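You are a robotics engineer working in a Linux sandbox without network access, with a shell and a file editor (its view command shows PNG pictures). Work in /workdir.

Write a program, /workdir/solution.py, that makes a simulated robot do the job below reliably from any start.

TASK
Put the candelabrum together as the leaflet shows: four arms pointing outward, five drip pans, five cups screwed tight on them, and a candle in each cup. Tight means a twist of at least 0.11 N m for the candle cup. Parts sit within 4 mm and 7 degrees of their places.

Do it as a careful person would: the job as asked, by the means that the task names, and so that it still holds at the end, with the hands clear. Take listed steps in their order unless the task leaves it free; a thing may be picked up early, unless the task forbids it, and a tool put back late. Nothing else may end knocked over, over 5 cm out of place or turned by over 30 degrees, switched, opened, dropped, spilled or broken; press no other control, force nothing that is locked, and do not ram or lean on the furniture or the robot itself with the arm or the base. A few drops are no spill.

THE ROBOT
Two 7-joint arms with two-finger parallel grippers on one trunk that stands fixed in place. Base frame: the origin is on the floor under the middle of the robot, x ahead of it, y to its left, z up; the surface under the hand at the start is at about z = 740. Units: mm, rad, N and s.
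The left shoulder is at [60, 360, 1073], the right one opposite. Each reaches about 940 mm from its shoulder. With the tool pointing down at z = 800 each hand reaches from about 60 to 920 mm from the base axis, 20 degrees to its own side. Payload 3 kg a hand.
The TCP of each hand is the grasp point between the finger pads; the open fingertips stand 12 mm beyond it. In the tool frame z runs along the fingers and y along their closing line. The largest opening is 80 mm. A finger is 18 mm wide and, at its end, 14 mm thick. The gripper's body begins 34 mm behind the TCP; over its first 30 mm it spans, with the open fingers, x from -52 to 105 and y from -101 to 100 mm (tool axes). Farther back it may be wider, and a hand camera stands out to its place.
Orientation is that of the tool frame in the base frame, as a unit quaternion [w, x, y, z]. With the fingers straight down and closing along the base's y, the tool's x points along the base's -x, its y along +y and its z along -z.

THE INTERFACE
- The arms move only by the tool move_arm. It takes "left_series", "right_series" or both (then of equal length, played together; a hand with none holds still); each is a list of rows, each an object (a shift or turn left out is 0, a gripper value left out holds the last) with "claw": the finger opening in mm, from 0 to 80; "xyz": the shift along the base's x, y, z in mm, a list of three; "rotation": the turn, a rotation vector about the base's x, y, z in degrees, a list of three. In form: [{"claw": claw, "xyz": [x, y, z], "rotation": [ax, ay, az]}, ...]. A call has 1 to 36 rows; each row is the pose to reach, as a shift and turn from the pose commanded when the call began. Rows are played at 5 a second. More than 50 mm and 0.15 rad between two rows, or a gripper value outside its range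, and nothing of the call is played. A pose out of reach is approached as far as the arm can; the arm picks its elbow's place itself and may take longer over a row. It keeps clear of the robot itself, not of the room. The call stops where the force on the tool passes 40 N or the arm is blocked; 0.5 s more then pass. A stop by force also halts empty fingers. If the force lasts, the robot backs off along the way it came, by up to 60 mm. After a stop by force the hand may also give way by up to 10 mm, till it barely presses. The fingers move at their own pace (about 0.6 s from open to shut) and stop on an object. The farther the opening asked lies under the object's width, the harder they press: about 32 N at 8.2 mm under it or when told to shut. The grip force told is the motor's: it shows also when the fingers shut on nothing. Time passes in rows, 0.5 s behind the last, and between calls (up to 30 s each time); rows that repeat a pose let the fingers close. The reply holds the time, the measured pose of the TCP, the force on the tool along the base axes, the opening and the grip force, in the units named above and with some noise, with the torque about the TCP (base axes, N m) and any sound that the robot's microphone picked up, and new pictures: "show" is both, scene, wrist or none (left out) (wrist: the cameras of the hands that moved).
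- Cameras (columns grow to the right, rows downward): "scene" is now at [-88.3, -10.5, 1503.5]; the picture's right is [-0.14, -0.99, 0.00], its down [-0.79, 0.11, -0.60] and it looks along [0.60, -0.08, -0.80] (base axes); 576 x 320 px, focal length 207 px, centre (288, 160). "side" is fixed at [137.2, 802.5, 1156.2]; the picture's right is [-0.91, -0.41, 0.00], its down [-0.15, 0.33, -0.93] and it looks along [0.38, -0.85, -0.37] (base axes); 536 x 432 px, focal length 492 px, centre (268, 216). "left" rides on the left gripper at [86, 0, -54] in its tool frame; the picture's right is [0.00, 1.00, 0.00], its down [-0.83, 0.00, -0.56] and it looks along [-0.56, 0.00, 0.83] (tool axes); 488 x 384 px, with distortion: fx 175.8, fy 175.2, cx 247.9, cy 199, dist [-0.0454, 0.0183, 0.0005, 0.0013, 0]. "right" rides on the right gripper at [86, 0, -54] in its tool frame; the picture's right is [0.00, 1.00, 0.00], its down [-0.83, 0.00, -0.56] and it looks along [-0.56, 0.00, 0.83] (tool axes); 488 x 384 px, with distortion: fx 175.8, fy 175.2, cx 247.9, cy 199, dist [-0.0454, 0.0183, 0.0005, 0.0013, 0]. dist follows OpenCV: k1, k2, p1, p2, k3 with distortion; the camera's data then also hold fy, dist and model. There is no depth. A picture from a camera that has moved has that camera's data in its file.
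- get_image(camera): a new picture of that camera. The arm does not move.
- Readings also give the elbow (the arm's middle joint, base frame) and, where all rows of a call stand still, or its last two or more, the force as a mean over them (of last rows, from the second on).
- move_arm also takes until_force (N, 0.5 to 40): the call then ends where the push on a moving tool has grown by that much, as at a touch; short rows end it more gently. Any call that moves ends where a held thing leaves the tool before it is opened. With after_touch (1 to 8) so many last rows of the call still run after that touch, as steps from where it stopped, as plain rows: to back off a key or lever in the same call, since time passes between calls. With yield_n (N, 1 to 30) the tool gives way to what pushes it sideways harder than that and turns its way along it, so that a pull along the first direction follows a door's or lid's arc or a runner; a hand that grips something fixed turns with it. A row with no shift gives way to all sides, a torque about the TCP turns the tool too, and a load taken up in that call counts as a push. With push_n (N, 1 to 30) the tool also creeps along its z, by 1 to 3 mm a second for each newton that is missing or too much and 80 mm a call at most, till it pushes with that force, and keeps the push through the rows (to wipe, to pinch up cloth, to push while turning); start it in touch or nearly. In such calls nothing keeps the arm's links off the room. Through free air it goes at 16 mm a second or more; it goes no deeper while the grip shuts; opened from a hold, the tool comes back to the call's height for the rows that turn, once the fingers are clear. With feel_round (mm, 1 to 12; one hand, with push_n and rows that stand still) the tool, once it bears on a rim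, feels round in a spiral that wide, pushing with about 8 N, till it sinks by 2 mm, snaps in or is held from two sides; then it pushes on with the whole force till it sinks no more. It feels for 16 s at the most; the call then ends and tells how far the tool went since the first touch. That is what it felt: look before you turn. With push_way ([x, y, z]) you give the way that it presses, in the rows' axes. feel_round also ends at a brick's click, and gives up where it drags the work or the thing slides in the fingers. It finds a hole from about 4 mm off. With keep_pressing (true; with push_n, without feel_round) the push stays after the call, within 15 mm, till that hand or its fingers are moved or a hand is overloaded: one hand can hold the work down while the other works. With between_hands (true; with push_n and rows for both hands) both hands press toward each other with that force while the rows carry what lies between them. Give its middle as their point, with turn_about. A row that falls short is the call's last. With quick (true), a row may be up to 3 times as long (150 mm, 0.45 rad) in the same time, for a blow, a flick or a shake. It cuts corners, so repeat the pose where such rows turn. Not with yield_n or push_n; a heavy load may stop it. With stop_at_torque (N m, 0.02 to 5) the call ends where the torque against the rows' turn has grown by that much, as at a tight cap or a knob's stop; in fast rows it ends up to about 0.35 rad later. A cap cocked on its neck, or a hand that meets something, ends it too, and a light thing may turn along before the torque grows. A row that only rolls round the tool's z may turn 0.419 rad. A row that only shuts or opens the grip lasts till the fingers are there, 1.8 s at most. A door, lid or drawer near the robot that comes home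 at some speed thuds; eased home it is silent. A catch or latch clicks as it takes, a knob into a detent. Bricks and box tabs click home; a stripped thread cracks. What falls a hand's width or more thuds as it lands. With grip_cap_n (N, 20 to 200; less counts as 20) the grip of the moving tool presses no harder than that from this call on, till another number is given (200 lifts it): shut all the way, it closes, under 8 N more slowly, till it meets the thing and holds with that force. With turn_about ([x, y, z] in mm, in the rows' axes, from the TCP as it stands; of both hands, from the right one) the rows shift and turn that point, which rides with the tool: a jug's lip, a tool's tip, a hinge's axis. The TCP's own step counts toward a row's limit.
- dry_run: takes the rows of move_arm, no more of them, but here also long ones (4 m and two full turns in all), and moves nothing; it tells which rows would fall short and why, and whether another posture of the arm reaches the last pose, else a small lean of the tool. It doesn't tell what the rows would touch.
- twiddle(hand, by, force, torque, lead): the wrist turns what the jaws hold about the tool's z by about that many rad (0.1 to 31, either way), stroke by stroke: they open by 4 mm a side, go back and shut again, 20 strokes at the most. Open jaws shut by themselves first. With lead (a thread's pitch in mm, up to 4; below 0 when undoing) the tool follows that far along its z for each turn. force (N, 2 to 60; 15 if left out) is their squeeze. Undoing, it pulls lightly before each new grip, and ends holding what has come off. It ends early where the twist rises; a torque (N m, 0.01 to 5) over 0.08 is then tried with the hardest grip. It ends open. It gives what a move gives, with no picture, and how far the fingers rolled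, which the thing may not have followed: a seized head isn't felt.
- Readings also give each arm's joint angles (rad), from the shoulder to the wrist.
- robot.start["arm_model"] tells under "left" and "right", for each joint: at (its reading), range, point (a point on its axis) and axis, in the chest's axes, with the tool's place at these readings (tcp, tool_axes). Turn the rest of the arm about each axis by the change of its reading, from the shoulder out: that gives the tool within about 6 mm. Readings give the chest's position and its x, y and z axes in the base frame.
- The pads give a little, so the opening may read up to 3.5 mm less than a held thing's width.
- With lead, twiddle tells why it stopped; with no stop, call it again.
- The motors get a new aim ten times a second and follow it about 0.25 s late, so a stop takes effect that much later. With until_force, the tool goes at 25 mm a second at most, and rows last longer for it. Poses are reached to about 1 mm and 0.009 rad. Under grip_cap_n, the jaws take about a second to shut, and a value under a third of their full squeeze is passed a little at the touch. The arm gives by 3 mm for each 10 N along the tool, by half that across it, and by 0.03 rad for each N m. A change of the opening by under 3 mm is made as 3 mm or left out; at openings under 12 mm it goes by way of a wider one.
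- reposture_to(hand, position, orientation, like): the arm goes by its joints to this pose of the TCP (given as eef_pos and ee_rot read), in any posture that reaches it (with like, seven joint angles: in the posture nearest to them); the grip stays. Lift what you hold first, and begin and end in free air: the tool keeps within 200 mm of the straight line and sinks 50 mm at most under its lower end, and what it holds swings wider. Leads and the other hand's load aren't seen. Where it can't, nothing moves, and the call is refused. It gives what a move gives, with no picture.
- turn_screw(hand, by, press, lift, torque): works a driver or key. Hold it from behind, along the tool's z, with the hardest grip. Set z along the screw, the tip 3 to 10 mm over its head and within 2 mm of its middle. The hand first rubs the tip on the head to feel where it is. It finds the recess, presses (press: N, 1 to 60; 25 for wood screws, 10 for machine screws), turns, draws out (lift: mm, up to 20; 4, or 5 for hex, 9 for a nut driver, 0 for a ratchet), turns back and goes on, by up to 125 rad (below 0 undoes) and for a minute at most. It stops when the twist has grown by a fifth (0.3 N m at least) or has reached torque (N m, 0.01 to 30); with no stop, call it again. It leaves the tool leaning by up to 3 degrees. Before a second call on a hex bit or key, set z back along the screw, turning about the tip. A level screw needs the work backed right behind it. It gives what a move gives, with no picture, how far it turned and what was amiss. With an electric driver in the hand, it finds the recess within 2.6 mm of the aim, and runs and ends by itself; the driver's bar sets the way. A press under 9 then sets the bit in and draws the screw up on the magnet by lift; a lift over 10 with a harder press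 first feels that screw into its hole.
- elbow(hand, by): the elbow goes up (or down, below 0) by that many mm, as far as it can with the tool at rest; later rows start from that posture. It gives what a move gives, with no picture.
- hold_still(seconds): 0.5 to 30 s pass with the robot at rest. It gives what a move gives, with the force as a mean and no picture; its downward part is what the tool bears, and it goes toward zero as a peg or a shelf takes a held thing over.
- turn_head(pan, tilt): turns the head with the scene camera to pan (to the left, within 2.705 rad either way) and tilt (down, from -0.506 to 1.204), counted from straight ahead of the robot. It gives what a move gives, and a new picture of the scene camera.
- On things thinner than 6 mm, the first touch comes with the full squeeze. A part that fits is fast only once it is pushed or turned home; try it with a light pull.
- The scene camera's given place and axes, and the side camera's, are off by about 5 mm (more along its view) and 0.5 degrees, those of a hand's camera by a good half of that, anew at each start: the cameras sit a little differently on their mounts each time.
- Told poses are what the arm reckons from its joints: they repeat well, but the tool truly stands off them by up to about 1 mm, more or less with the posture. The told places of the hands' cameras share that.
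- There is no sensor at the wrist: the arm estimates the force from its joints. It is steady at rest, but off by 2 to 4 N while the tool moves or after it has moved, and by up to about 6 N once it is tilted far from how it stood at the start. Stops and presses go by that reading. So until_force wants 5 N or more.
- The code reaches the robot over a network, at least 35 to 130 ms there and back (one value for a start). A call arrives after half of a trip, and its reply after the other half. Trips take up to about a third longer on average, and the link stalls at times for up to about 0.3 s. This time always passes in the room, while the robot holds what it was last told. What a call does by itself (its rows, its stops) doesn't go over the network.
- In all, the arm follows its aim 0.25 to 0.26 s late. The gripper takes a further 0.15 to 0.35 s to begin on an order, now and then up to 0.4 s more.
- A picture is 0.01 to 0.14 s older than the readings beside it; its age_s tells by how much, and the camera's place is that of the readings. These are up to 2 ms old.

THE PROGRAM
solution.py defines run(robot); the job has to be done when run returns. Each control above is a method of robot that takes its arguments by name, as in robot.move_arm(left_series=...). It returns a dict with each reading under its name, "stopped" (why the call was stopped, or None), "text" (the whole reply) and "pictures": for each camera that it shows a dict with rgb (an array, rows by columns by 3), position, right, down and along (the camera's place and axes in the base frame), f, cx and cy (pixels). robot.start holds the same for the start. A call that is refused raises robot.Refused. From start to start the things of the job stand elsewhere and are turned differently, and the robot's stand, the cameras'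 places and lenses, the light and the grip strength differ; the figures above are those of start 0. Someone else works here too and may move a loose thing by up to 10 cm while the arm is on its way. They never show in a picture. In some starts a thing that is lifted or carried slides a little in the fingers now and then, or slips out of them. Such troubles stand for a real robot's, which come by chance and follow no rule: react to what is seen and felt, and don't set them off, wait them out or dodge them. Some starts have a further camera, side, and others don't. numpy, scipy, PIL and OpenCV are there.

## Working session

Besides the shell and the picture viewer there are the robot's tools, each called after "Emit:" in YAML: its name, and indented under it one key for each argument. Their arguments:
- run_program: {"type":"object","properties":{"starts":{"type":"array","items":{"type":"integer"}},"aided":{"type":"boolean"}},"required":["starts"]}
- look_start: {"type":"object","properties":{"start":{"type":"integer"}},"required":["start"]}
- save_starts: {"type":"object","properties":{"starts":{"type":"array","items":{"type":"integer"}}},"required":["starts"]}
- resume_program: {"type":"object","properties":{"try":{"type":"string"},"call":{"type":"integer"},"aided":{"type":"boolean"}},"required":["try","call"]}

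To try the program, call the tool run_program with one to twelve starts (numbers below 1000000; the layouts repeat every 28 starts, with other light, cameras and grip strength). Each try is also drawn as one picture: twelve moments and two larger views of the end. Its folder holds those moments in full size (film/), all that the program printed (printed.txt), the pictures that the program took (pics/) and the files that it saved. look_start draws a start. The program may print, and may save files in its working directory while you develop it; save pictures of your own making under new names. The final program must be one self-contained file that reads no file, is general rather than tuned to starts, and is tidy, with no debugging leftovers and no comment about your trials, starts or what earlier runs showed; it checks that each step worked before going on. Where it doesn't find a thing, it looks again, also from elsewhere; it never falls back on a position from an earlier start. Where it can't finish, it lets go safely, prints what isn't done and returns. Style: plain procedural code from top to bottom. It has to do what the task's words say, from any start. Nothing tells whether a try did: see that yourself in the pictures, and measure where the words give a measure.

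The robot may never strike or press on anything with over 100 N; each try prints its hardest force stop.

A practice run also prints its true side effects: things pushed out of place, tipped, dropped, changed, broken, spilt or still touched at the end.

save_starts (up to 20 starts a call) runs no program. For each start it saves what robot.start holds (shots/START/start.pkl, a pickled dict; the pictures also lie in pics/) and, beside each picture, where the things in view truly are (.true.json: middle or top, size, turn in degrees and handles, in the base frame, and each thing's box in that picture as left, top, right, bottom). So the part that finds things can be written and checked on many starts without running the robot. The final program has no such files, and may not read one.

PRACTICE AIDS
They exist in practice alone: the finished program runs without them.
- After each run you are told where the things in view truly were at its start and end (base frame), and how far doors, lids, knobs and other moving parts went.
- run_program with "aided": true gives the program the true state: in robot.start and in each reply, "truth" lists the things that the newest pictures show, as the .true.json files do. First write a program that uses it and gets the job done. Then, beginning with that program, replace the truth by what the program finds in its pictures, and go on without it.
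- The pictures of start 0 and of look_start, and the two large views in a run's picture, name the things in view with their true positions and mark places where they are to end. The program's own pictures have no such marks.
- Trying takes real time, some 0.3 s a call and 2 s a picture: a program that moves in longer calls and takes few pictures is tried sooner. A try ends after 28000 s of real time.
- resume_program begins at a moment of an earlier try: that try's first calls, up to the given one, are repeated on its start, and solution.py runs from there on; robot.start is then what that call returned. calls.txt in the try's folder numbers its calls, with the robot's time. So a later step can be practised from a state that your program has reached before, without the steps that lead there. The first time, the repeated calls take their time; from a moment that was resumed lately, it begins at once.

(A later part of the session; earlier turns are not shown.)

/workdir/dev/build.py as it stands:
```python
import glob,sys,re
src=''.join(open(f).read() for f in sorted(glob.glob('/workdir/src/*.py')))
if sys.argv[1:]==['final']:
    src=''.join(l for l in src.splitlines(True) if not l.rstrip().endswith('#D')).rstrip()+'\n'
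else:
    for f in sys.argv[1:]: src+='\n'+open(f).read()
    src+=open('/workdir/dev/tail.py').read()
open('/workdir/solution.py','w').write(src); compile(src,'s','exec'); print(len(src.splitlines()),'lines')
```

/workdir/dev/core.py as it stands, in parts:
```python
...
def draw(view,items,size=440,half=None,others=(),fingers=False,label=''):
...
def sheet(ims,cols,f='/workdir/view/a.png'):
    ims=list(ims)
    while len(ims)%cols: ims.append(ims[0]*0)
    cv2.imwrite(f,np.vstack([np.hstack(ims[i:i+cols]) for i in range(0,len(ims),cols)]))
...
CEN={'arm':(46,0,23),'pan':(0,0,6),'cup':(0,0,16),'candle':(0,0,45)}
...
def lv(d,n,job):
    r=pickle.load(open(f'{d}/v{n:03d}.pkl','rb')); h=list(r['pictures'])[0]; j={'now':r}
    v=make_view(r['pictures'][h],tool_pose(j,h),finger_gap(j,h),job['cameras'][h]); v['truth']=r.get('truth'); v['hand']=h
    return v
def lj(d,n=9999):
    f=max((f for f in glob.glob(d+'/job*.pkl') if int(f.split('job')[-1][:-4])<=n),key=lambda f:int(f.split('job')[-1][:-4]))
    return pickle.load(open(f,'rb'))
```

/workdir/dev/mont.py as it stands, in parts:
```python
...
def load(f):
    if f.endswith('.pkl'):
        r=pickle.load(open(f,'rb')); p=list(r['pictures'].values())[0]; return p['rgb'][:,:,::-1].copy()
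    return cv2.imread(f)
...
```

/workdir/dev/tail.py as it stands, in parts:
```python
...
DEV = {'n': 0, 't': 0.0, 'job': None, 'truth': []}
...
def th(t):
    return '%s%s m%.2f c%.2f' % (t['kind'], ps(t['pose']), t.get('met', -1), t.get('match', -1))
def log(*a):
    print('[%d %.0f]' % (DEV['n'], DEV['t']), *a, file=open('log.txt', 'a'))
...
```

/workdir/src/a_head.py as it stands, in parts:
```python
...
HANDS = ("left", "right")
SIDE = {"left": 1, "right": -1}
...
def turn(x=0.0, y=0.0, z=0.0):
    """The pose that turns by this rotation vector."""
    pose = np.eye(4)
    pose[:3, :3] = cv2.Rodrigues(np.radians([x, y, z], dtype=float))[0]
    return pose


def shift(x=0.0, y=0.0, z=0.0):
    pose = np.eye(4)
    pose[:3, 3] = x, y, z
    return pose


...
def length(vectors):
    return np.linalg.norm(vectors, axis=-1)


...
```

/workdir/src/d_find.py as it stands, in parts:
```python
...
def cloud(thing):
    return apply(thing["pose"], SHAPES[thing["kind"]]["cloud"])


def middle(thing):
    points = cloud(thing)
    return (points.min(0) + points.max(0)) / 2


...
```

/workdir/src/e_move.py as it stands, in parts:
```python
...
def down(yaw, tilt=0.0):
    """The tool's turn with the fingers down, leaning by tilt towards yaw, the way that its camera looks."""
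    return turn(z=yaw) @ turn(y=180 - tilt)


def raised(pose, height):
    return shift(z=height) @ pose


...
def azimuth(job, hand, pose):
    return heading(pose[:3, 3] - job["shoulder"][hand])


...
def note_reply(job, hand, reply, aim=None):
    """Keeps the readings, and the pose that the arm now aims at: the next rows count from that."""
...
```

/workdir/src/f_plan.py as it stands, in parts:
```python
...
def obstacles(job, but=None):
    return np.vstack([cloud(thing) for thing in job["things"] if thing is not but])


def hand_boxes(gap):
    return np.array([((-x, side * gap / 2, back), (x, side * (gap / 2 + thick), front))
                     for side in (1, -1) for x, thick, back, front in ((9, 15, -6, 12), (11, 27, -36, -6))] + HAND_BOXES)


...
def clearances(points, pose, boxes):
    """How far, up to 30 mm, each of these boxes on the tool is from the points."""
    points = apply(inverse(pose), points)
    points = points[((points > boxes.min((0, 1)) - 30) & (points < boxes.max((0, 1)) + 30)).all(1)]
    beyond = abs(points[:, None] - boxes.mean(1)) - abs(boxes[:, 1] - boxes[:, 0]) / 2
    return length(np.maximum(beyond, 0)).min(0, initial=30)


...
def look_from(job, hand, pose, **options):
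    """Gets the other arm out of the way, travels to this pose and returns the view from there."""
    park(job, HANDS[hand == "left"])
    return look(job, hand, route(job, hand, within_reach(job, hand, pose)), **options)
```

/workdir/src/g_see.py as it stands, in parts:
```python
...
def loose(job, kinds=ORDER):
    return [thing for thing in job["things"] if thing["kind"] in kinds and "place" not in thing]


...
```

```bash
cd /workdir; grep -v "refresh\|found\| goal " runs/010_start0/log.txt | cut -c1-210 | sed -n '4,200p' | head -120
```

```text
[25 65]    dry 3 (383.9 -149.3 755.6 yaw 30 tilt -12 lean 0) right hand would fall short: row 2, 3 (row 2: the arm would meet the other arm; short by 100.0 mm and 0.14 rad; no clear posture reaches the last pos
[26 65]    dry 3 (382.1 -150.3 754.0 yaw 30 tilt 0 lean 0) right hand would fall short: row 2, 3 (row 2: the arm would meet the other arm; short by 62.0 mm and 0.087 rad; another posture of the arm reaches the 
[27 65]    dry 6 (384.1 -149.8 755.6 yaw 15 tilt -12 lean 0) left hand would fall short: row 4, 5, 6 (row 4: joint 2, 7 at its end (1 is at the shoulder); short by 10.0 mm and 1.536 rad; another posture of the 
[29 65] PLAN pan(382.1 -150.3 738.8 yaw 0.0 sl 0.0) m0.53 c0.75 left (382.1 -150.3 754.0 yaw -120 tilt 0 lean 0) -> None (330.0 30.0 755.2 yaw -120 tilt 0 lean 0) cost 3.4
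[35 91]    held pan gap 46.9 met 0.47 by [-1.31  0.07  1.3 ] [-0.07  1.51 -0.08]
[35 91]   set down (330.9 31.4 756.9 yaw -120 tilt 1 lean -0) 0.8346053348133662
[38 96]    lowered [-0.58 -0.63  2.14] [0.5, 1.4, 1.5] True
[42 100]    dry 4 (349.5 245.3 787.2 yaw 92 tilt 18 lean 0) right hand would fall short: row 2, 3, 4 (row 2: the arm would meet the other arm; short by 63.0 mm and 0.122 rad; no clear posture reaches the last p
[43 100]    dry 4 (349.4 245.7 787.3 yaw 92 tilt 12 lean 0) right hand would fall short: row 2, 3, 4 (row 2: the arm would meet the other arm; short by 68.0 mm and 0.14 rad; no clear posture reaches the last po
[45 100] PLAN arm(348.8 249.3 750.0 yaw -88.4 sl 1.7) m0.46 c0.62 left (349.5 244.9 787.1 yaw -88 tilt -24 lean 0) -> 2 (477.4 -118.2 838.7 yaw -135 tilt -23 lean 1) cost 8.8
[51 110]    held arm gap 13.9 met 0.67 by [-1.36  0.16  0.38] [ 0.02 -0.7   0.26]
[52 114]    held arm gap 13.9 met 0.71 by [ 1.25  0.25 -0.46] [-0.28 -0.05  0.05]
[52 114]    mounted foot (494.8 -100.6 739.9 yaw 44.8 sl 0.0) met 0.65 match 0.95 by [-0.04  0.33  0.33]
[54 118]    lowered [0.57 0.22 0.85] [0.5, 2.6, 1.1] True
[57 122]    mounted arm (480.0 -115.4 802.1 yaw -134.9 sl 0.6) met 0.57 match 0.88 by [-0.52 -0.24 -0.59]
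[59 122] PLAN arm(594.6 1.6 741.4 yaw 162.9 sl 4.2) m0.50 c0.77 left (591.6 4.7 778.7 yaw -17 tilt 5 lean 0) -> 1 (478.2 -84.3 839.3 yaw -45 tilt 3 lean 3) cost 7.4
[65 134]    held arm gap 13.5 met 0.72 by [-0.14 -1.52 -1.02] [1.39 0.1  0.87]
[66 137]    held arm gap 13.5 met 0.62 by [-0.66 -0.03 -0.53] [-0.07 -0.38 -0.15]
[66 137]    mounted foot (494.7 -100.9 739.6 yaw 45.0 sl 0.0) met 0.75 match 0.97 by [-0.1  -0.36 -0.26]
[68 141]    lowered [ 0.25 -0.19  0.27] [-0.4, 1.0, 2.2] True
[71 145]    mounted arm (480.1 -86.2 801.1 yaw 134.8 sl 0.6) met 0.73 match 0.96 by [ 0.09  0.13 -0.75]
[73 145]    dry 7 (511.5 -117.7 839.0 yaw 135 tilt 11 lean 2) right hand would fall short: row 6, 7 (row 6: the arm would meet the other arm; short by 11.0 mm and 0.035 rad; no clear posture reaches the last po
[75 145] PLAN arm(602.1 -166.3 740.5 yaw -19.1 sl 2.2) m0.49 c0.84 right (605.6 -168.6 777.7 yaw 161 tilt 18 lean 0) -> 3 (511.8 -117.9 838.9 yaw 135 tilt 17 lean 2) cost 4.5
[82 162]    held arm gap 13.9 met 0.76 by [-0.19  2.67 -0.67] [-3.9  -0.33  0.79]
[83 164]    held arm gap 13.9 met 0.64 by [-0.05 -0.49  0.12] [0.11 0.05 0.36]
[83 164]    mounted foot (494.4 -100.0 739.3 yaw 44.7 sl 0.0) met 0.83 match 0.96 by [-0.3   0.89 -0.26]
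[85 169]    lowered [0.76 0.41 0.46] [-0.3, -1.0, -0.4] True
[88 172]    mounted arm (508.7 -115.4 802.0 yaw -45.2 sl 1.2) met 0.53 match 0.95 by [-1.24 -0.87  0.26]
[89 172]    dry 4 (362.6 -217.8 776.8 yaw -86 tilt -12 lean 0) left hand would fall short: row 3, 4 (row 3: the arm would meet the other arm; short by 216.0 mm and 0.436 rad; another posture of the arm reaches 
[90 172]    dry 4 (362.6 -218.6 776.5 yaw -86 tilt -24 lean 0) left hand would fall short: row 3, 4 (row 3: the arm would meet the other arm; short by 248.0 mm and 0.524 rad; another posture of the arm reaches 
[91 172]    dry 4 (362.6 -218.4 776.6 yaw -86 tilt -20 lean 0) left hand would fall short: row 3, 4 (row 3: the arm would meet the other arm; short by 238.0 mm and 0.506 rad; another posture of the arm reaches 
[92 172]    dry 4 (362.6 -218.0 776.7 yaw -86 tilt -15 lean 0) left hand would fall short: row 3, 4 (row 3: the arm would meet the other arm; short by 224.0 mm and 0.454 rad; another posture of the arm reaches 
[93 172]    dry 4 (362.6 -218.7 776.5 yaw -86 tilt -25 lean 0) left hand would fall short: row 2, 3, 4 (row 2: the arm would meet the other arm; short by 3.0 mm and 0.0 rad; another posture of the arm reaches t
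[94 172]    dry 4 (362.6 -217.7 776.8 yaw -86 tilt -10 lean 0) left hand would fall short: row 3, 4 (row 3: the arm would meet the other arm; short by 212.0 mm and 0.436 rad; another posture of the arm reaches 
[95 172]    dry 4 (362.7 -219.0 776.3 yaw -86 tilt -30 lean 0) left hand would fall short: row 2, 3, 4 (row 2: the arm would meet the other arm; short by 15.0 mm and 0.035 rad; another posture of the arm reache
[95 172] no plan arm(362.2 -214.2 739.4 yaw -86.4 sl 1.5) m0.60 c0.85 seat_goals
[97 172] PLAN arm(362.2 -214.2 739.4 yaw -86.4 sl 1.5) m0.60 c0.85 right (362.6 -218.2 776.6 yaw 94 tilt 18 lean 0) -> None (651.6 25.3 777.3 yaw 120 tilt 17 lean -0) cost 6.2
[103 184]    held arm gap 13.9 met 0.70 by [-0.13 -1.03 -0.75] [ 1.95 -0.25 -0.59]
[103 184]   set down (651.3 25.0 776.2 yaw 120 tilt 16 lean -0) 0.844280113372597
[106 191]    lowered [ 0.26  0.1  -0.12] [-0.5, -2.3, 0.0] True
[110 195]    dry 3 (651.3 25.6 775.8 yaw -60 tilt -12 lean 0) left hand would fall short: row 2, 3 (row 2: the arm would meet the other arm; short by 123.0 mm and 0.227 rad; no clear posture reaches the last po
[112 195] PLAN arm(648.8 28.3 738.5 yaw -60.0 sl 1.8) m0.53 c0.96 right (651.3 25.6 775.8 yaw -60 tilt -12 lean 0) -> 0 (511.3 -83.4 838.8 yaw 45 tilt -11 lean 1) cost 6.6
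[119 209]    held arm gap 13.9 met 0.69 by [ 0.48 -0.51 -1.09] [-0.16 -0.56  0.04]
[120 214]    held arm gap 13.9 met 0.62 by [-3.91  0.36  1.66] [-1.42 -1.55 -0.1 ]
[120 214]    mounted foot (495.0 -100.3 739.9 yaw 44.5 sl 0.0) met 0.73 match 0.97 by [ 0.68 -0.29  0.6 ]
[122 217]    lowered [-0.23  0.69 16.95] [-0.8, -1.5, -0.5] True
[123 224]    STOP move_arm stopped in row 3 (right hand): it sank and bears again, or is held from two sides; the commanded pose is now the measured one
[123 224]    FELT [ 3.27  3.59 11.65] [0.3, -0.8, 0.6]
[125 226]    held arm gap 13.9 met 0.55 by [ 1.9  -0.78 -1.31] [1.23 5.24 0.48]
[125 226]    mounted foot (494.8 -100.2 740.1 yaw 44.6 sl 0.0) met 0.71 match 0.97 by [-0.29  0.11  0.17]
[127 230]    lowered [ 0.73  0.32 16.01] [0.2, -1.0, 0.2] True
[128 238]    STOP move_arm stopped in row 3 (right hand): it sank and bears again, or is held from two sides; the commanded pose is now the measured one
[128 238]    FELT [3.53 3.62 8.71] [0.1, -2.7, 0.1]
[130 241]    held arm gap 13.9 met 0.59 by [-0.48  0.74 -0.56] [-0.88 -0.89  0.06]
[130 241]    mounted foot (494.8 -100.2 739.9 yaw 44.6 sl 0.0) met 0.75 match 0.97 by [ 0.08 -0.03 -0.21]
[132 244]    lowered [ 1.11  0.36 15.89] [0.1, -1.3, 0.6] True
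[133 254]    STOP move_arm stopped in row 3 (right hand): it sank and bears again, or is held from two sides; the commanded pose is now the measured one
[133 254]    FELT [ 4.91  4.96 11.39] [0.8, -1.2, -0.8]
[134 255] TROUBLE the arm won't go into its place
[135 256]   set down (649.3 -43.7 776.6 yaw 61 tilt -9 lean -1) 0.8334230356562835
[138 262]    off aim right [ 0.7  -0.05  2.27] [ 0.64 -0.1   0.32] (649.3 -43.7 771.6 yaw -119.5 sl 171.3)
[138 262]    lowered [ 0.7  -0.05 -2.73] [-0.7, -3.1, 3.6] False
[139 264]    off aim right [ 0.66 -0.04  1.72] [ 0.57 -0.18  0.26] (649.4 -43.7 772.1 yaw -119.5 sl 171.4)
[140 265]    off aim right [-0.77 -0.33 -1.33] [-0.11 -0.08  0.22] (649.6 -43.7 797.4 yaw -119.4 sl 171.5)
[142 266]    dry 4 (650.7 -44.2 775.7 yaw -119 tilt 12 lean 0) left hand would fall short: row 3, 4 (row 3: the arm would meet the other arm; short by 128.0 mm and 0.436 rad; no clear posture reaches the last p
[143 266]    dry 4 (650.9 -43.8 775.6 yaw -119 tilt 18 lean 0) left hand would fall short: row 3, 4 (row 3: the arm would meet the other arm; short by 115.0 mm and 0.384 rad; no clear posture reaches the last p
[145 266] PLAN arm(648.8 -47.2 738.4 yaw 60.5 sl 1.2) m0.61 c0.86 right (650.7 -44.2 775.7 yaw 61 tilt -12 lean 0) -> 0 (511.7 -83.6 839.3 yaw 45 tilt -11 lean -0) cost 5.1
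[151 275]    held arm gap 13.9 met 0.63 by [ 0.51 -0.35 -0.76] [ 0.01 -1.13  0.1 ]
[152 278]    held arm gap 13.9 met 0.64 by [-5.12  0.57  1.68] [-1.22 -2.88 -0.02]
[152 278]    mounted foot (494.7 -100.4 739.9 yaw 44.4 sl 0.0) met 0.71 match 0.97 by [-0.12 -0.19  0.05]
[154 281]    lowered [ 0.36  0.24 16.22] [-0.3, -0.4, -1.2] True
[155 288]    STOP move_arm stopped in row 3 (right hand): it sank and bears again, or is held from two sides; the commanded pose is now the measured one
[155 288]    FELT [ 3.46  4.14 11.12] [-0.1, -0.9, 1.1]
[157 290]    off aim right [1.36 1.14 0.52] [ 0.21 -0.3   0.39] (510.3 -84.5 885.7 yaw -135.7 sl 165.3)
[157 290]    held arm gap 13.9 met 0.54 by [ 2.15 -0.7  -1.66] [1.15 5.64 0.16]
[157 290]    mounted foot (494.5 -100.6 739.9 yaw 44.4 sl 0.0) met 0.71 match 0.97 by [-0.17 -0.16 -0.05]
[158 292]    off aim right [ 1.56  1.32 10.8 ] [-0.2   0.06  0.14] (508.8 -86.1 862.6 yaw -135.5 sl 171.0)
[159 293]    lowered [ 1.86  1.22 31.9 ] [4.9, 0.9, -3.3] True
[160 307]    STOP move_arm stopped in row 3 (right hand): it sank and bears again, or is held from two sides; the commanded pose is now the measured one
[160 307]    FELT [ 5.96  5.52 11.4 ] [0.5, -0.4, -0.1]
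[162 310]    off aim right [2.06 1.02 8.3 ] [ 0.04  0.02 -0.13] (508.8 -86.1 883.6 yaw -135.5 sl 171.0)
[162 310]    held arm gap 13.9 met 0.48 by [ 2.65 -0.17 -1.18] [0.58 5.74 0.15]
[162 310]    mounted foot (494.4 -100.5 739.9 yaw 44.4 sl 0.0) met 0.70 match 0.97 by [-0.16  0.16  0.01]
[162 310] TROUBLE the arm sits too far askew in the fingers
[163 311]    off aim right [-2.2 -1.4 -7.9] [-0.04  0.11 -0.  ] (510.9 -85.1 931.9 yaw -135.6 sl 171.0)
[163 311]   set down (649.2 -44.5 775.1 yaw 60 tilt -3 lean 1) 0.8334336263862772
[166 317]    off aim right [0.85 0.54 2.05] [ 0.62 -0.42  0.22] (649.2 -44.5 770.1 yaw -119.8 sl 176.6)
[166 317]    lowered [ 0.85  0.54 -2.95] [-1.9, -3.7, 3.5] False
[167 319]    off aim right [0.58 0.43 1.54] [ 0.49 -0.33  0.18] (649.3 -44.4 770.6 yaw -119.7 sl 176.7)
[170 321]    dry 4 (649.7 -43.7 775.4 yaw -120 tilt 12 lean 0) left hand would fall short: row 3, 4 (row 3: the arm would meet the other arm; short by 102.0 mm and 0.349 rad; no clear posture reaches the last p
[171 321]    dry 4 (649.9 -43.4 775.3 yaw -120 tilt 18 lean 0) left hand would fall short: row 3, 4 (row 3: the arm would meet the other arm; short by 94.0 mm and 0.314 rad; no clear posture reaches the last po
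[173 321] PLAN arm(647.7 -46.8 738.1 yaw 60.0 sl 1.4) m0.65 c0.87 right (649.7 -43.7 775.4 yaw 60 tilt -12 lean 0) -> 0 (511.3 -83.8 839.3 yaw 44 tilt -11 lean -0) cost 5.2
[179 330]    held arm gap 13.9 met 0.60 by [-0.53 -0.52 -0.69] [-0.47 -1.16 -0.21]
[180 332]    held arm gap 13.9 met 0.66 by [-4.18  0.67  1.42] [-0.71 -2.38  0.21]
[180 332]    mounted foot (494.7 -100.6 740.1 yaw 44.6 sl 0.0) met 0.71 match 0.97 by [ 0.34 -0.13  0.24]
[182 336]    lowered [-0.04 -0.02 16.5 ] [0.1, -0.9, -0.3] True
[183 342]    STOP move_arm stopped in row 3 (right hand): it sank and bears again, or is held from two sides; the commanded pose is now the measured one
[183 342]    FELT [ 2.46  3.58 10.2 ] [-0.7, -1.1, 1.4]
[185 345]    held arm gap 13.9 met 0.68 by [-0.13 -0.44  0.24] [1.28 0.89 0.15]
[185 345]    mounted foot (494.5 -100.5 740.1 yaw 44.3 sl 0.0) met 0.70 match 0.97 by [-0.21  0.08 -0.05]
[187 348]    lowered [ 0.47  0.37 15.68] [-0.8, -1.6, -0.5] True
[188 355]    STOP move_arm stopped in row 3 (right hand): it sank and bears again, or is held from two sides; the commanded pose is now the measured one
[188 355]    FELT [ 3.47  3.97 10.08] [-0.1, -2.1, -0.8]
[190 358]    held arm gap 13.9 met 0.64 by [ 0.69 -0.26 -0.98] [0.2  1.22 0.28]
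[190 358]    mounted foot (494.8 -100.5 740.3 yaw 44.4 sl 0.0) met 0.71 match 0.97 by [0.33 0.02 0.22]
[192 360]    lowered [ 0.7   0.29 16.07] [-1.3, 0.2, -0.9] True
[193 367]    STOP move_arm stopped in row 3 (right hand): it sank and bears again, or is held from two sides; the commanded pose is now the measured one
[193 367]    FELT [3.   3.59 9.87] [0.7, -2.2, -0.8]
[194 368] TROUBLE the arm won't go into its place
[195 370]   set down (649.9 -43.4 777.6 yaw 60 tilt -12 lean 0) 0.833431586821926
[198 376]    off aim right [0.69 0.32 2.68] [ 0.49 -0.41 -0.12] (649.9 -43.4 772.6 yaw -119.6 sl 167.9)
[198 376]    lowered [ 0.69  0.32 -2.32] [-0.5, -3.1, 3.4] False
[199 378]    off aim right [0.45 0.36 2.04] [ 0.39 -0.32 -0.1 ] (650.0 -43.4 773.2 yaw -119.7 sl 168.0)
[202 380]    dry 4 (650.6 -43.0 775.7 yaw -120 tilt 12 lean 0) left hand would fall short: row 3, 4 (row 3: the arm would meet the other arm; short by 154.0 mm and 0.524 rad; no clear posture reaches the last p
[203 380]    dry 4 (650.8 -42.7 775.6 yaw -120 tilt 18 lean 0) left hand would fall short: row 3, 4 (row 3: the arm would meet the other arm; short by 142.0 mm and 0.471 rad; no clear posture reaches the last p
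[205 380] PLAN arm(648.5 -46.1 738.3 yaw 59.6 sl 1.5) m0.62 c0.86 right (650.6 -43.0 775.7 yaw 60 tilt -12 lean 0) -> 0 (511.8 -83.8 839.7 yaw 44 tilt -11 lean -0) cost 5.2
[211 389]    held arm gap 13.9 met 0.59 by [-0.69 -0.71 -0.17] [ 0.15 -1.38 -0.07]
[212 391]    held arm gap 13.9 met 0.67 by [-3.93  0.44  1.45] [-0.81 -2.34  0.09]
[212 391]    mounted foot (494.6 -100.7 739.8 yaw 44.3 sl 0.0) met 0.71 match 0.97 by [-0.22 -0.27 -0.48]
[214 394]    lowered [-0.09  0.04 16.73] [-0.1, -0.9, 0.5] True
```

```bash
cd /workdir && grep "PLAN\|TROUBLE\|STOP\|SOUND\|set down\|GONE\|FELT\|SEARCH" runs/010_start1/log.txt | cut -c1-210 | head -50
```

```text
[27 68] PLAN cup(487.1 -167.4 740.3 yaw 0.0 sl 0.0) m0.61 c0.82 right (486.3 -167.6 766.2 yaw 15 tilt 12 lean 0) -> None (330.3 -45.8 765.9 yaw 105 tilt 12 lean -0) cost 2.7
[35 100]   set down (332.4 -47.6 767.0 yaw 135 tilt 19 lean 0) 0.8434499193678184
[39 110]    SOUND ['heard: thud']
[41 112]    refresh cup(334.0 -39.8 737.8 yaw 119.8 sl 0.1) m0.15 c0.00 by [3.72 4.89 2.56] GONE
[41 112] SEARCH {'cup': 1} [array([330.39, -44.72, 751.24])]
[44 126] SEARCH {'cup': 1} []
[57 158] PLAN pan(473.2 -96.8 736.9 yaw 0.0 sl 0.0) m0.52 c0.69 left (473.2 -96.8 754.0 yaw -60 tilt 0 lean 0) -> None (329.9 -105.0 757.1 yaw -120 tilt 0 lean -0) cost 2.5
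[64 174]   set down (330.8 -103.2 757.9 yaw -120 tilt 2 lean -1) 0.8335053391007656
[68 182]    SOUND ['heard: thud, thud']
[70 184]    refresh pan(337.2 -105.5 732.5 yaw -59.9 sl 0.2) m0.17 c0.20 by [ 6.88  0.08 -2.91] GONE
[70 184] SEARCH {'pan': 1, 'cup': 1} [array([ 330.27, -105.57,  741.39])]
[80 200] PLAN arm(393.1 123.8 740.8 yaw 20.8 sl 1.5) m0.55 c0.84 right (396.5 125.3 778.2 yaw -159 tilt 12 lean 0) -> 2 (578.7 -166.9 838.6 yaw 45 tilt 11 lean -0) cost 4.5
[94 226] PLAN arm(799.8 -137.4 741.1 yaw 141.0 sl 3.4) m0.45 c0.87 right (796.9 -133.4 778.3 yaw -39 tilt 18 lean 0) -> 3 (612.4 -167.1 838.5 yaw 135 tilt 15 lean 2) cost 5.8
[109 252] PLAN arm(388.1 -246.1 739.1 yaw -44.4 sl 2.1) m0.53 c0.87 right (391.1 -249.3 776.3 yaw 136 tilt 18 lean 0) -> 1 (577.9 -133.2 839.1 yaw -45 tilt 16 lean 0) cost 5.6
[128 278] PLAN arm(525.8 -328.9 739.3 yaw 17.8 sl 2.1) m0.57 c0.92 right (611.0 -302.8 772.1 yaw -72 tilt -12 lean 0) -> None (390.9 -216.9 775.9 yaw 0 tilt -11 lean 2) cost 7.3
[134 290]   set down (392.1 -216.8 773.4 yaw -1 tilt -12 lean 2) 0.9140724441076122
[144 302] PLAN arm(389.7 -306.0 738.6 yaw 89.5 sl 2.1) m0.65 c0.95 right (390.0 -301.3 775.6 yaw 89 tilt -24 lean 0) -> 0 (612.7 -133.1 838.7 yaw 45 tilt -22 lean -1) cost 7.6
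[180 325] PLAN pan(689.3 301.5 739.5 yaw 0.0 sl 0.0) m0.57 c0.89 left (688.0 302.9 755.6 yaw -45 tilt 12 lean 0) -> None (330.5 -223.1 756.1 yaw -105 tilt 12 lean 0) cost 4.3
[187 345]   set down (330.4 -222.6 757.5 yaw -105 tilt 11 lean -0) 1.8818366087140403
[191 354]    SOUND ['heard: thud']
[193 356]    refresh pan(336.4 -226.2 737.4 yaw -60.0 sl 0.2) m0.17 c0.19 by [ 6.44 -1.03  1.31] GONE
[193 356] SEARCH {'pan': 2, 'cup': 1} [array([ 329.97, -225.17,  742.11])]
[199 373] PLAN pan(510.0 260.1 736.9 yaw 0.0 sl 0.0) m0.58 c0.74 left (510.0 260.1 754.0 yaw -60 tilt 0 lean 0) -> 1 (518.3 -73.2 851.4 yaw -85 tilt 0 lean -0) cost 2.5
[215 402] PLAN pan(696.9 193.1 738.4 yaw 0.0 sl 0.0) m0.53 c0.84 left (697.5 191.0 755.6 yaw -75 tilt -12 lean 0) -> 0 (670.8 -73.7 850.9 yaw -170 tilt -12 lean 0) cost 2.0
[229 424] PLAN pan(792.3 90.6 737.8 yaw 0.0 sl 0.0) m0.57 c0.70 left (792.3 90.6 754.0 yaw -60 tilt 0 lean 0) -> 4 (595.2 -150.2 877.4 yaw -95 tilt 0 lean -0) cost 6.8
[241 447] SEARCH {'pan': 2, 'cup': 1} []
[250 475] TROUBLE no pan was found
[250 475] SEARCH {'pan': 2, 'cup': 1} []
[260 508] TROUBLE no pan was found
[260 508] SEARCH {'pan': 2, 'cup': 1} []
[270 540] TROUBLE no pan was found
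[270 540] SEARCH {'pan': 2, 'cup': 1} []
[280 571] TROUBLE no pan was found
[280 571] SEARCH {'pan': 2, 'cup': 1} []
[290 604] TROUBLE no pan was found
[290 604] SEARCH {'pan': 2, 'cup': 1} []
[300 639] TROUBLE no pan was found
[300 639] SEARCH {'pan': 2, 'cup': 1} []
[310 670] TROUBLE no pan was found
```

```bash
cd /workdir && grep -v "found\| goal \| dry \|off aim" runs/010_start0/log.txt | awk -F'[][ ]' '$2>290' | cut -c1-170 | awk '!/refresh/ || !seen[$1]++' | head -70; ls -l --time-style=full-iso runs/010_start0/v*.pkl | awk '{print $7,$9}' | sed -n '1p;20p;60p;$p'
```

```text
[292 497]    refresh pan(511.5 297.0 742.9 yaw 0.0 sl 0.0) m0.50 c0.86 by [-1.03  1.31  6.34] 
[297 503]    held pan gap 48.5 met 0.43 by [-1.17 -0.04  0.3 ] [-0.17  0.46  0.06]
[297 503]   set down (673.5 0.6 757.5 yaw -30 tilt 1 lean -0) 0.8481264870948393
[300 510]    lowered [ 0.78 -0.21  2.49] [-2.8, 0.2, 2.1] True
[303 514]    refresh pan(675.0 -0.2 742.5 yaw 30.0 sl 0.2) m0.55 c0.87 by [-0.86  0.02 -0.01] 
[305 514] PLAN pan(393.2 361.7 743.9 yaw 0.0 sl 0.0) m0.62 c0.95 left (394.2 361.7 755.6 yaw 0 tilt -12 lean 0) -> 1 (417.9 -24.5 845.9 yaw -85 tilt -12 lean 0) cost 2.4
[306 519]    refresh pan(392.2 363.0 743.3 yaw 0.0 sl 0.0) m0.62 c0.91 by [-0.94  1.29 -0.59] 
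[311 526]    held pan gap 49.2 met 0.39 by [-2.5   0.32  2.81] [ 0.03 -1.21  0.29]
[312 530]    held pan gap 49.2 met 0.39 by [-0.57 -0.01 -0.58] [-0.18 -1.95  0.18]
[312 530]    mounted arm (479.5 -86.0 803.2 yaw 134.5 sl 0.7) met 0.73 match 0.86 by [-0.61  0.25  2.1 ]
[314 534]    lowered [ 0.38 -0.7  -0.89] [-0.6, 0.0, 2.1] True
[317 538]    mounted pan (417.5 -21.7 836.7 yaw -86.0 sl 3.1) met 0.52 match 0.87 by [-0.35  1.92  1.44]
[319 538] PLAN pan(669.4 207.5 736.3 yaw 0.0 sl 0.0) m0.49 c0.90 left (669.4 207.5 754.0 yaw -60 tilt 0 lean 0) -> 0 (573.0 -24.0 852.1 yaw -96 tilt 0 lean -0) cost 2.5
[320 541]    refresh pan(668.5 210.1 742.7 yaw 0.0 sl 0.0) m0.53 c0.87 by [-0.92  2.62  6.46] 
[325 547]    held pan gap 48.5 met 0.36 by [-3.16  0.2   2.6 ] [ 0.1  -2.45 -0.18]
[326 550]    held pan gap 48.5 met 0.43 by [ 1.68 -0.25 -1.26] [ 0.38  4.09 -0.32]
[326 550]    mounted arm (513.6 -89.4 801.6 yaw 48.2 sl 0.2) met 0.55 match 0.90 by [ 3.39 -4.    1.78]
[328 554]    lowered [ 0.52 -0.34  0.26] [-1.6, 1.3, 2.6] True
[331 558]    mounted pan (572.6 -23.8 836.5 yaw -35.2 sl 2.2) met 0.54 match 0.80 by [-0.31  0.24  0.96]
[333 558] PLAN pan(640.2 96.4 744.1 yaw 0.0 sl 0.0) m0.59 c0.99 left (640.2 95.5 755.6 yaw -90 tilt -12 lean 0) -> 4 (493.8 -101.1 873.5 yaw -166 tilt -12 lean 0) cost 2.
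[334 561]    refresh pan(640.6 98.2 743.4 yaw 0.0 sl 0.0) m0.59 c0.92 by [ 0.41  1.74 -0.68] 
[339 569]    held pan gap 48.8 met 0.37 by [-2.56  0.35  2.05] [-1.15 -2.36 -0.03]
[340 573]    held pan gap 48.8 met 0.48 by [ 2.21  0.27 -0.73] [0.76 5.31 0.  ]
[340 573]    mounted foot (494.9 -101.0 739.7 yaw 44.7 sl 0.0) met 0.72 match 0.95 by [ 0.18 -0.13 -0.35]
[342 576]    lowered [ 0.69 -0.4   2.59] [0.4, -0.1, 0.6] True
[345 580]    mounted pan (495.1 -101.2 864.5 yaw -75.9 sl 0.6) met 0.54 match 0.97 by [-0.64  0.19  0.28]
[350 580] PLAN pan(330.5 30.3 742.9 yaw 0.1 sl 0.2) m0.56 c0.87 left (329.3 30.1 755.6 yaw -165 tilt -12 lean 0) -> 2 (416.4 -178.0 847.9 yaw 180 tilt -12 lean -0) cost 3
[351 584]    refresh pan(330.6 29.3 743.2 yaw 0.1 sl 0.2) m0.54 c0.91 by [ 0.16 -1.01  0.32] 
[356 591]    held pan gap 48.5 met 0.49 by [-0.51  0.1   1.23] [-0.21  2.89  0.25]
[357 593]    held pan gap 48.5 met 0.45 by [-1.04 -0.13  1.26] [ 0.18 -4.11  0.12]
[357 593]    mounted arm (479.7 -116.2 801.0 yaw -135.0 sl 0.3) met 0.50 match 0.88 by [-0.36 -0.83 -1.14]
[359 597]    lowered [-0.66 -0.96 -0.78] [1.2, -0.1, 1.5] True
[362 601]    mounted pan (415.7 -179.7 832.8 yaw -15.0 sl 1.6) met 0.50 match 0.89 by [-1.09 -0.46 -1.74]
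[366 601] PLAN pan(675.2 4.2 744.1 yaw 30.0 sl 0.2) m0.58 c0.78 left (675.2 4.2 755.1 yaw -135 tilt 0 lean 0) -> 3 (571.5 -177.7 846.0 yaw -90 tilt 0 lean -0) cost 4.4
[367 605]    refresh pan(677.9 0.3 743.1 yaw 30.0 sl 0.2) m0.55 c0.87 by [ 2.75 -3.9  -0.97] 
[372 612]    held pan gap 49.2 met 0.42 by [-1.74 -0.1   2.13] [-0.17  1.39 -0.3 ]
[373 615]    held pan gap 48.8 met 0.41 by [-0.05 -0.08 -0.38] [ 0.45 -0.28 -0.07]
[373 615]    mounted arm (509.0 -115.6 803.1 yaw -45.0 sl 0.8) met 0.60 match 0.90 by [ 0.3  -0.2   1.08]
[375 619]    lowered [ 0.58 -0.9  -0.31] [0.2, -0.6, 5.4] True
[378 622]    mounted pan (572.3 -177.7 836.1 yaw 75.3 sl 0.9) met 0.58 match 0.86 by [0.1  1.24 0.49]
[380 622] PLAN cup(297.5 -112.9 743.4 yaw 0.0 sl 0.0) m0.58 c0.90 left (297.5 -112.9 769.4 yaw -165 tilt 0 lean 0) -> 0 (572.7 -23.7 865.5 yaw -120 tilt 0 lean -0) cost 3
[381 628]    refresh cup(301.7 -115.1 749.6 yaw 0.0 sl 0.0) m0.43 c0.88 by [ 4.14 -2.2   6.15] 
[386 635]    held cup gap 28.4 met 0.53 by [-2.07 -0.13  4.78] [-0.49 -1.58 -0.13]
[387 638]    held cup gap 28.4 met 0.58 by [ 0.79 -1.03 -0.7 ] [0.72 0.38 0.27]
[387 638]    mounted pan (573.1 -24.5 836.3 yaw -35.2 sl 3.3) met 0.49 match 0.84 by [ 0.41 -0.74 -0.2 ]
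[389 641]    lowered [ 0.63 -0.6   8.96] [-0.9, -1.2, 2.8] True
[390 649]    STOP move_arm stopped in row 3 (left hand): it sank and bears again, or is held from two sides; the commanded pose is now the measured one
[390 649]    FELT [ 0.33  3.2  -0.34] [0.1, -0.8, 3.4]
[393 653]    mounted cup (574.1 -20.6 844.5 yaw 44.6 sl 4.6) met 0.52 match 0.00 by [0.89 0.91 2.52]
[393 653] TIGHTEN 0
[394 655]    mounted cup (571.9 -20.3 844.2 yaw 44.6 sl 5.1) met 0.51 match 0.88 by [-2.22  0.34 -0.29]
[397 722]    twiddle left 18.85 7 [-0.73 -3.78  2.87] 44.2
[398 784]    twiddle left 15.533 6 [-1.53 -3.28  4.07] 42.2
[399 847]    twiddle left 15.708 6 [-1.53 -3.68  5.07] 42.2
[400 910]    twiddle left 15.708 6 [-1.23 -4.08  5.87] 42.2
[403 917]    mounted cup (571.1 -20.4 844.4 yaw 44.6 sl 5.7) met 0.51 match 0.87 by [-0.73 -0.09  0.15]
[403 917] TROUBLE the cup didn't get tight
[404 918] TIGHTEN 0
[405 920]    mounted cup (571.7 -20.0 844.1 yaw 44.7 sl 5.3) met 0.49 match 0.87 by [ 0.51  0.38 -0.25]
[408 989]    twiddle left 18.85 7 [-1.14 -5.02  3.17] 43.2
[409 1050]    twiddle left 15.533 6 [-0.84 -4.62  3.67] 42.2
[410 1113]    twiddle left 15.708 6 [-0.54 -4.92  6.07] 42.2
[411 1176]    twiddle left 15.708 6 [-0.54 -5.02  5.57] 42.2
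[414 1183]    mounted cup (571.1 -19.7 844.3 yaw 44.7 sl 5.4) met 0.49 match 0.89 by [-0.52  0.26  0.13]
[414 1183] TROUBLE the cup didn't get tight
[415 1185] TIGHTEN 0
[416 1186]    mounted cup (571.3 -19.6 844.3 yaw 44.7 sl 5.3) met 0.50 match 0.88 by [0.13 0.13 0.06]
[419 1254]    twiddle left 18.85 7 [ 0.08 -4.41  3.68] 43.2
[420 1317]    twiddle left 15.533 6 [-0.02 -5.01  4.88] 42.2
[421 1379]    twiddle left 15.708 6 [-0.22 -4.61  5.48] 42.2
08:45:36.401249103 runs/010_start0/v002.pkl
08:46:09.457254326 runs/010_start0/v024.pkl
08:51:17.934573276 runs/010_start0/v217.pkl
09:15:23.586685691 runs/010_start0/v425.pkl
```

```bash
cd /workdir && cat > dev/a.py <<'E'
exec(open('/workdir/dev/core.py').read())
d='runs/010_start0'; job=lj(d)
def near(v,kind,p):
    t=min((t for t in v['truth'] if t['name'].endswith(kind)),key=lambda t:length(t['centre']-p))
    return shift(*t['centre'])@shift(*-np.array(CEN[kind])),t
ims=[]
for n,kind in [(306,'pan'),(311,'pan'),(320,'pan'),(325,'pan'),(331,'pan'),(387,'pan'),(381,'cup'),(386,'cup'),(387,'cup'),(393,'cup'),(394,'cup'),(403,'cup')]:
    v=lv(d,n,job); T,t=near(v,kind,v['tool'][:3,3]); print(n,t['centre'],t['tilt'],t['yaw'],t['foot_top_z'])
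    ims.append(draw(v,[(kind,T)],400,label=str(n)))
sheet(ims,4)
for n in (405,414,416,425): print(near(lv(d,n,job),'cup',np.array([571,-22,853]))[1])
E
python3 dev/a.py
```

```text
306 [394.0, 363.0, 746.0] 0 -18.0 [740.0, 752.0]
311 [394.0, 363.0, 807.0] 0 -18.0 [801.0, 814.0]
320 [670.0, 209.0, 746.0] 0 144.0 [740.0, 752.0]
325 [670.0, 209.0, 808.0] 0 144.0 [802.0, 815.0]
331 [573.0, -24.0, 840.0] 1 109.0 [834.0, 847.0]
387 [573.0, -24.0, 840.0] 1 109.0 [834.0, 847.0]
381 [296.0, -116.0, 756.0] 0 -146.0 [740.0, 772.0]
386 [296.0, -116.0, 819.0] 0 -146.0 [802.0, 835.0]
387 [557.0, -50.0, 881.0] 0 -101.0 [865.0, 898.0]
393 [573.0, -22.0, 852.0] 1 -101.0 [836.0, 869.0]
394 [573.0, -22.0, 852.0] 1 -101.0 [836.0, 869.0]
403 [572.0, -22.0, 853.0] 1 70.0 [836.0, 869.0]
{'name': 'candle cup', 'centre': [572.0, -22.0, 853.0], 'size': [29.0, 28.0, 32.0], 'yaw': 70.0, 'tilt': 1, 'foot_top_z': [836.0, 869.0]}
{'name': 'candle cup', 'centre': [572.0, -22.0, 852.0], 'size': [29.0, 28.0, 32.0], 'yaw': -111.0, 'tilt': 1, 'foot_top_z': [836.0, 869.0]}
{'name': 'candle cup', 'centre': [572.0, -22.0, 852.0], 'size': [29.0, 28.0, 32.0], 'yaw': -111.0, 'tilt': 1, 'foot_top_z': [836.0, 869.0]}
{'name': 'candle cup', 'centre': [571.0, -22.0, 853.0], 'size': [29.0, 28.0, 32.0], 'yaw': 70.0, 'tilt': 1, 'foot_top_z': [836.0, 869.0]}
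```

View /workdir/view/a.png

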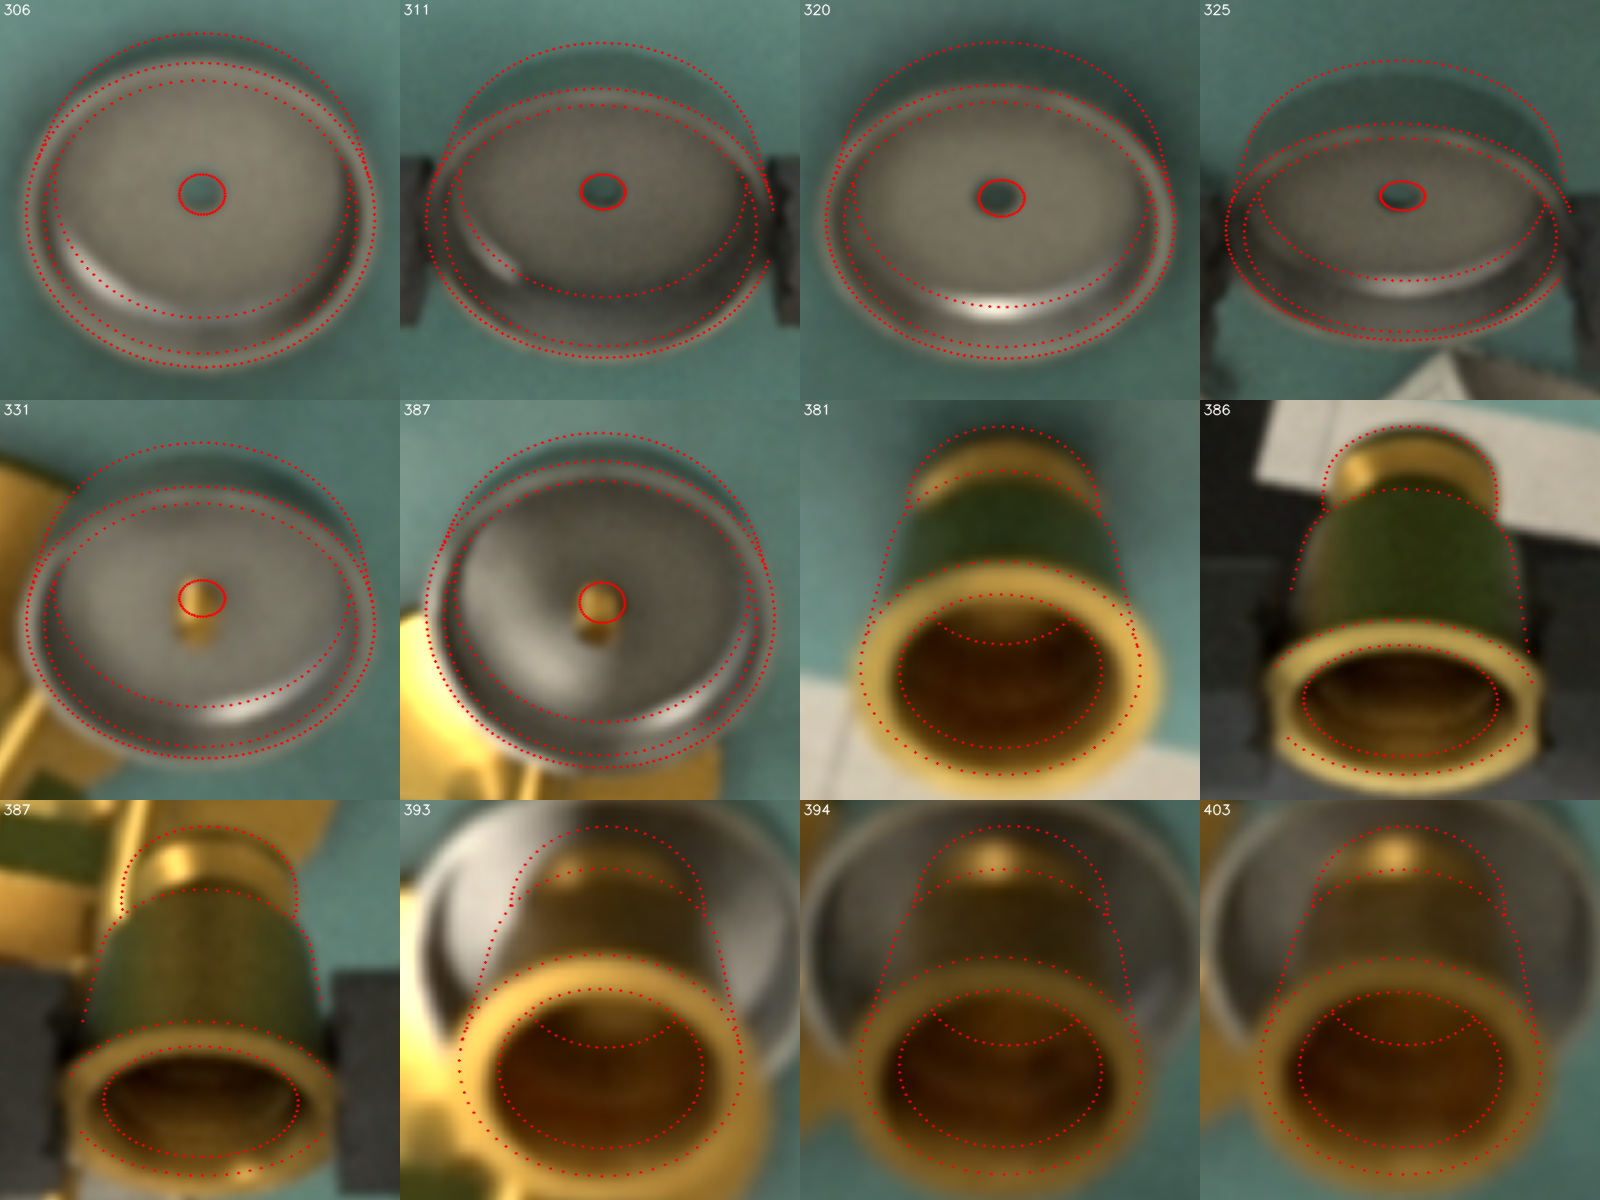

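```bash
cd /workdir && python3 - <<'E'
s=open('dev/build.py').read()
s=s.replace("    for f in sys.argv[1:]: src+='\\n'+open(f).read()\n    src+=open('/workdir/dev/tail.py').read()",
"""    for f in sys.argv[1:]:
        if f.endswith('.py'): src+='\\n'+open(f).read()
    src+=open('/workdir/dev/tail.py').read()
    for f in sys.argv[1:]:
        if f.endswith('.pkl'): src+="DEV['resume']=pickle.load(open('/workdir/%s','rb')); DEV['n']=%d\\n"%(f,int(re.findall(r'job(\\d+)',f)[0]))""")
open('dev/build.py','w').write(s)
E
cat > dev/x_shape.py <<'E'
def run(robot):
    job={'robot':robot,'now':robot.start,**DEV['resume']}
    for h in HANDS: note_reply(job,h,robot.start)
    for kind,h,p in (('pan','left',(513,296)),('cup','right',(615,-356)),('candle','right',(542,-466)),('arm','right',(366,-260))):
        t=min(loose(job,[kind]),key=lambda t:length(middle(t)[:2]-p)); c=middle(t); top=cloud(t)[:,2].max()
        log('THING',th(t))
        for r,tilt,dz,dx in ((-135,0,22,0),(-135,-25,25,0),(-90,15,20,-10),(-45,0,22,15),(-45,-12,50,0),(0,15,20,-10),(45,0,22,0),(45,-25,25,10),(90,15,20,-10),(135,0,22,15),(135,-12,50,0)):
            T=shift(c[0],c[1],top+dz); T=T@turn(z=azimuth(job,h,T)-45*SIDE[h]+r)@shift(dx)@down(0,tilt)
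            while clearances(obstacles(job),T,hand_boxes(80)).min()<6: T=raised(T,10)
            look_from(job,h,T,claw=80); log('shape',kind)
E
head -30 runs/010_start0/calls.txt | tail -8 | cut -c1-150; python3 dev/build.py dev/x_shape.py runs/010_start0/job024.pkl
```

```text
23 63.6 s move_arm
24 65.4 s move_arm
25 79.8 s dry_run
26 79.9 s dry_run
27 79.9 s dry_run
28 80.0 s dry_run
29 80.0 s dry_run
30 84.4 s move_arm
1251 lines
```

Emit:
resume_program:
  try: "010_start0"
  call: 24

```text
start 0: the program ran to its end; ended at 203 s after 47 calls; force stops 0; side effects: none; picture: runs/011_start0/film.png
truly, at the start (base frame, mm): candelabrum arm middle [551.0, 19.0, 761.0], turned 164.0 degrees; candelabrum arm middle [646.0, -182.0, 761.0], turned -19.0 degrees; candelabrum arm middle [349.0, 202.0, 766.0], turned -86.0 degrees; candelabrum arm middle [366.0, -260.0, 761.0], turned -87.0 degrees; drip pan middle [670.0, 209.0, 746.0], turned 144.0 degrees; short candle middle [330.0, -471.0, 790.0], turned -89.0 degrees; drip pan middle [394.0, 363.0, 746.0], turned -18.0 degrees; short candle middle [383.0, -469.0, 790.0], turned -89.0 degrees; drip pan middle [381.0, -150.0, 746.0], turned 98.0 degrees; short candle middle [436.0, -468.0, 790.0], turned -89.0 degrees; drip pan middle [513.0, 296.0, 746.0], turned 72.0 degrees; short candle middle [489.0, -467.0, 790.0], turned -89.0 degrees; drip pan middle [641.0, 97.0, 746.0], turned 6.0 degrees; short candle middle [542.0, -466.0, 790.0], turned -89.0 degrees; candle cup middle [296.0, -116.0, 756.0], turned -146.0 degrees; candle cup middle [615.0, -356.0, 756.0], turned 118.0 degrees
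truly, at the end (base frame, mm): candelabrum arm middle [551.0, 19.0, 761.0], turned 164.0 degrees; candelabrum arm middle [646.0, -182.0, 761.0], turned -19.0 degrees; candelabrum arm middle [349.0, 202.0, 766.0], turned -86.0 degrees; candelabrum arm middle [366.0, -260.0, 761.0], turned -87.0 degrees; drip pan middle [670.0, 209.0, 746.0], turned 144.0 degrees; short candle middle [330.0, -471.0, 790.0], turned -89.0 degrees; drip pan middle [394.0, 363.0, 746.0], turned -18.0 degrees; short candle middle [383.0, -469.0, 790.0], turned -89.0 degrees; drip pan middle [381.0, -150.0, 746.0], turned 98.0 degrees; short candle middle [436.0, -468.0, 790.0], turned -89.0 degrees; drip pan middle [513.0, 296.0, 746.0], turned 72.0 degrees; short candle middle [489.0, -467.0, 790.0], turned -89.0 degrees; drip pan middle [641.0, 97.0, 746.0], turned 6.0 degrees; short candle middle [542.0, -466.0, 790.0], turned -89.0 degrees; candle cup middle [296.0, -116.0, 756.0], turned -146.0 degrees; candle cup middle [615.0, -356.0, 756.0], turned 118.0 degrees
```

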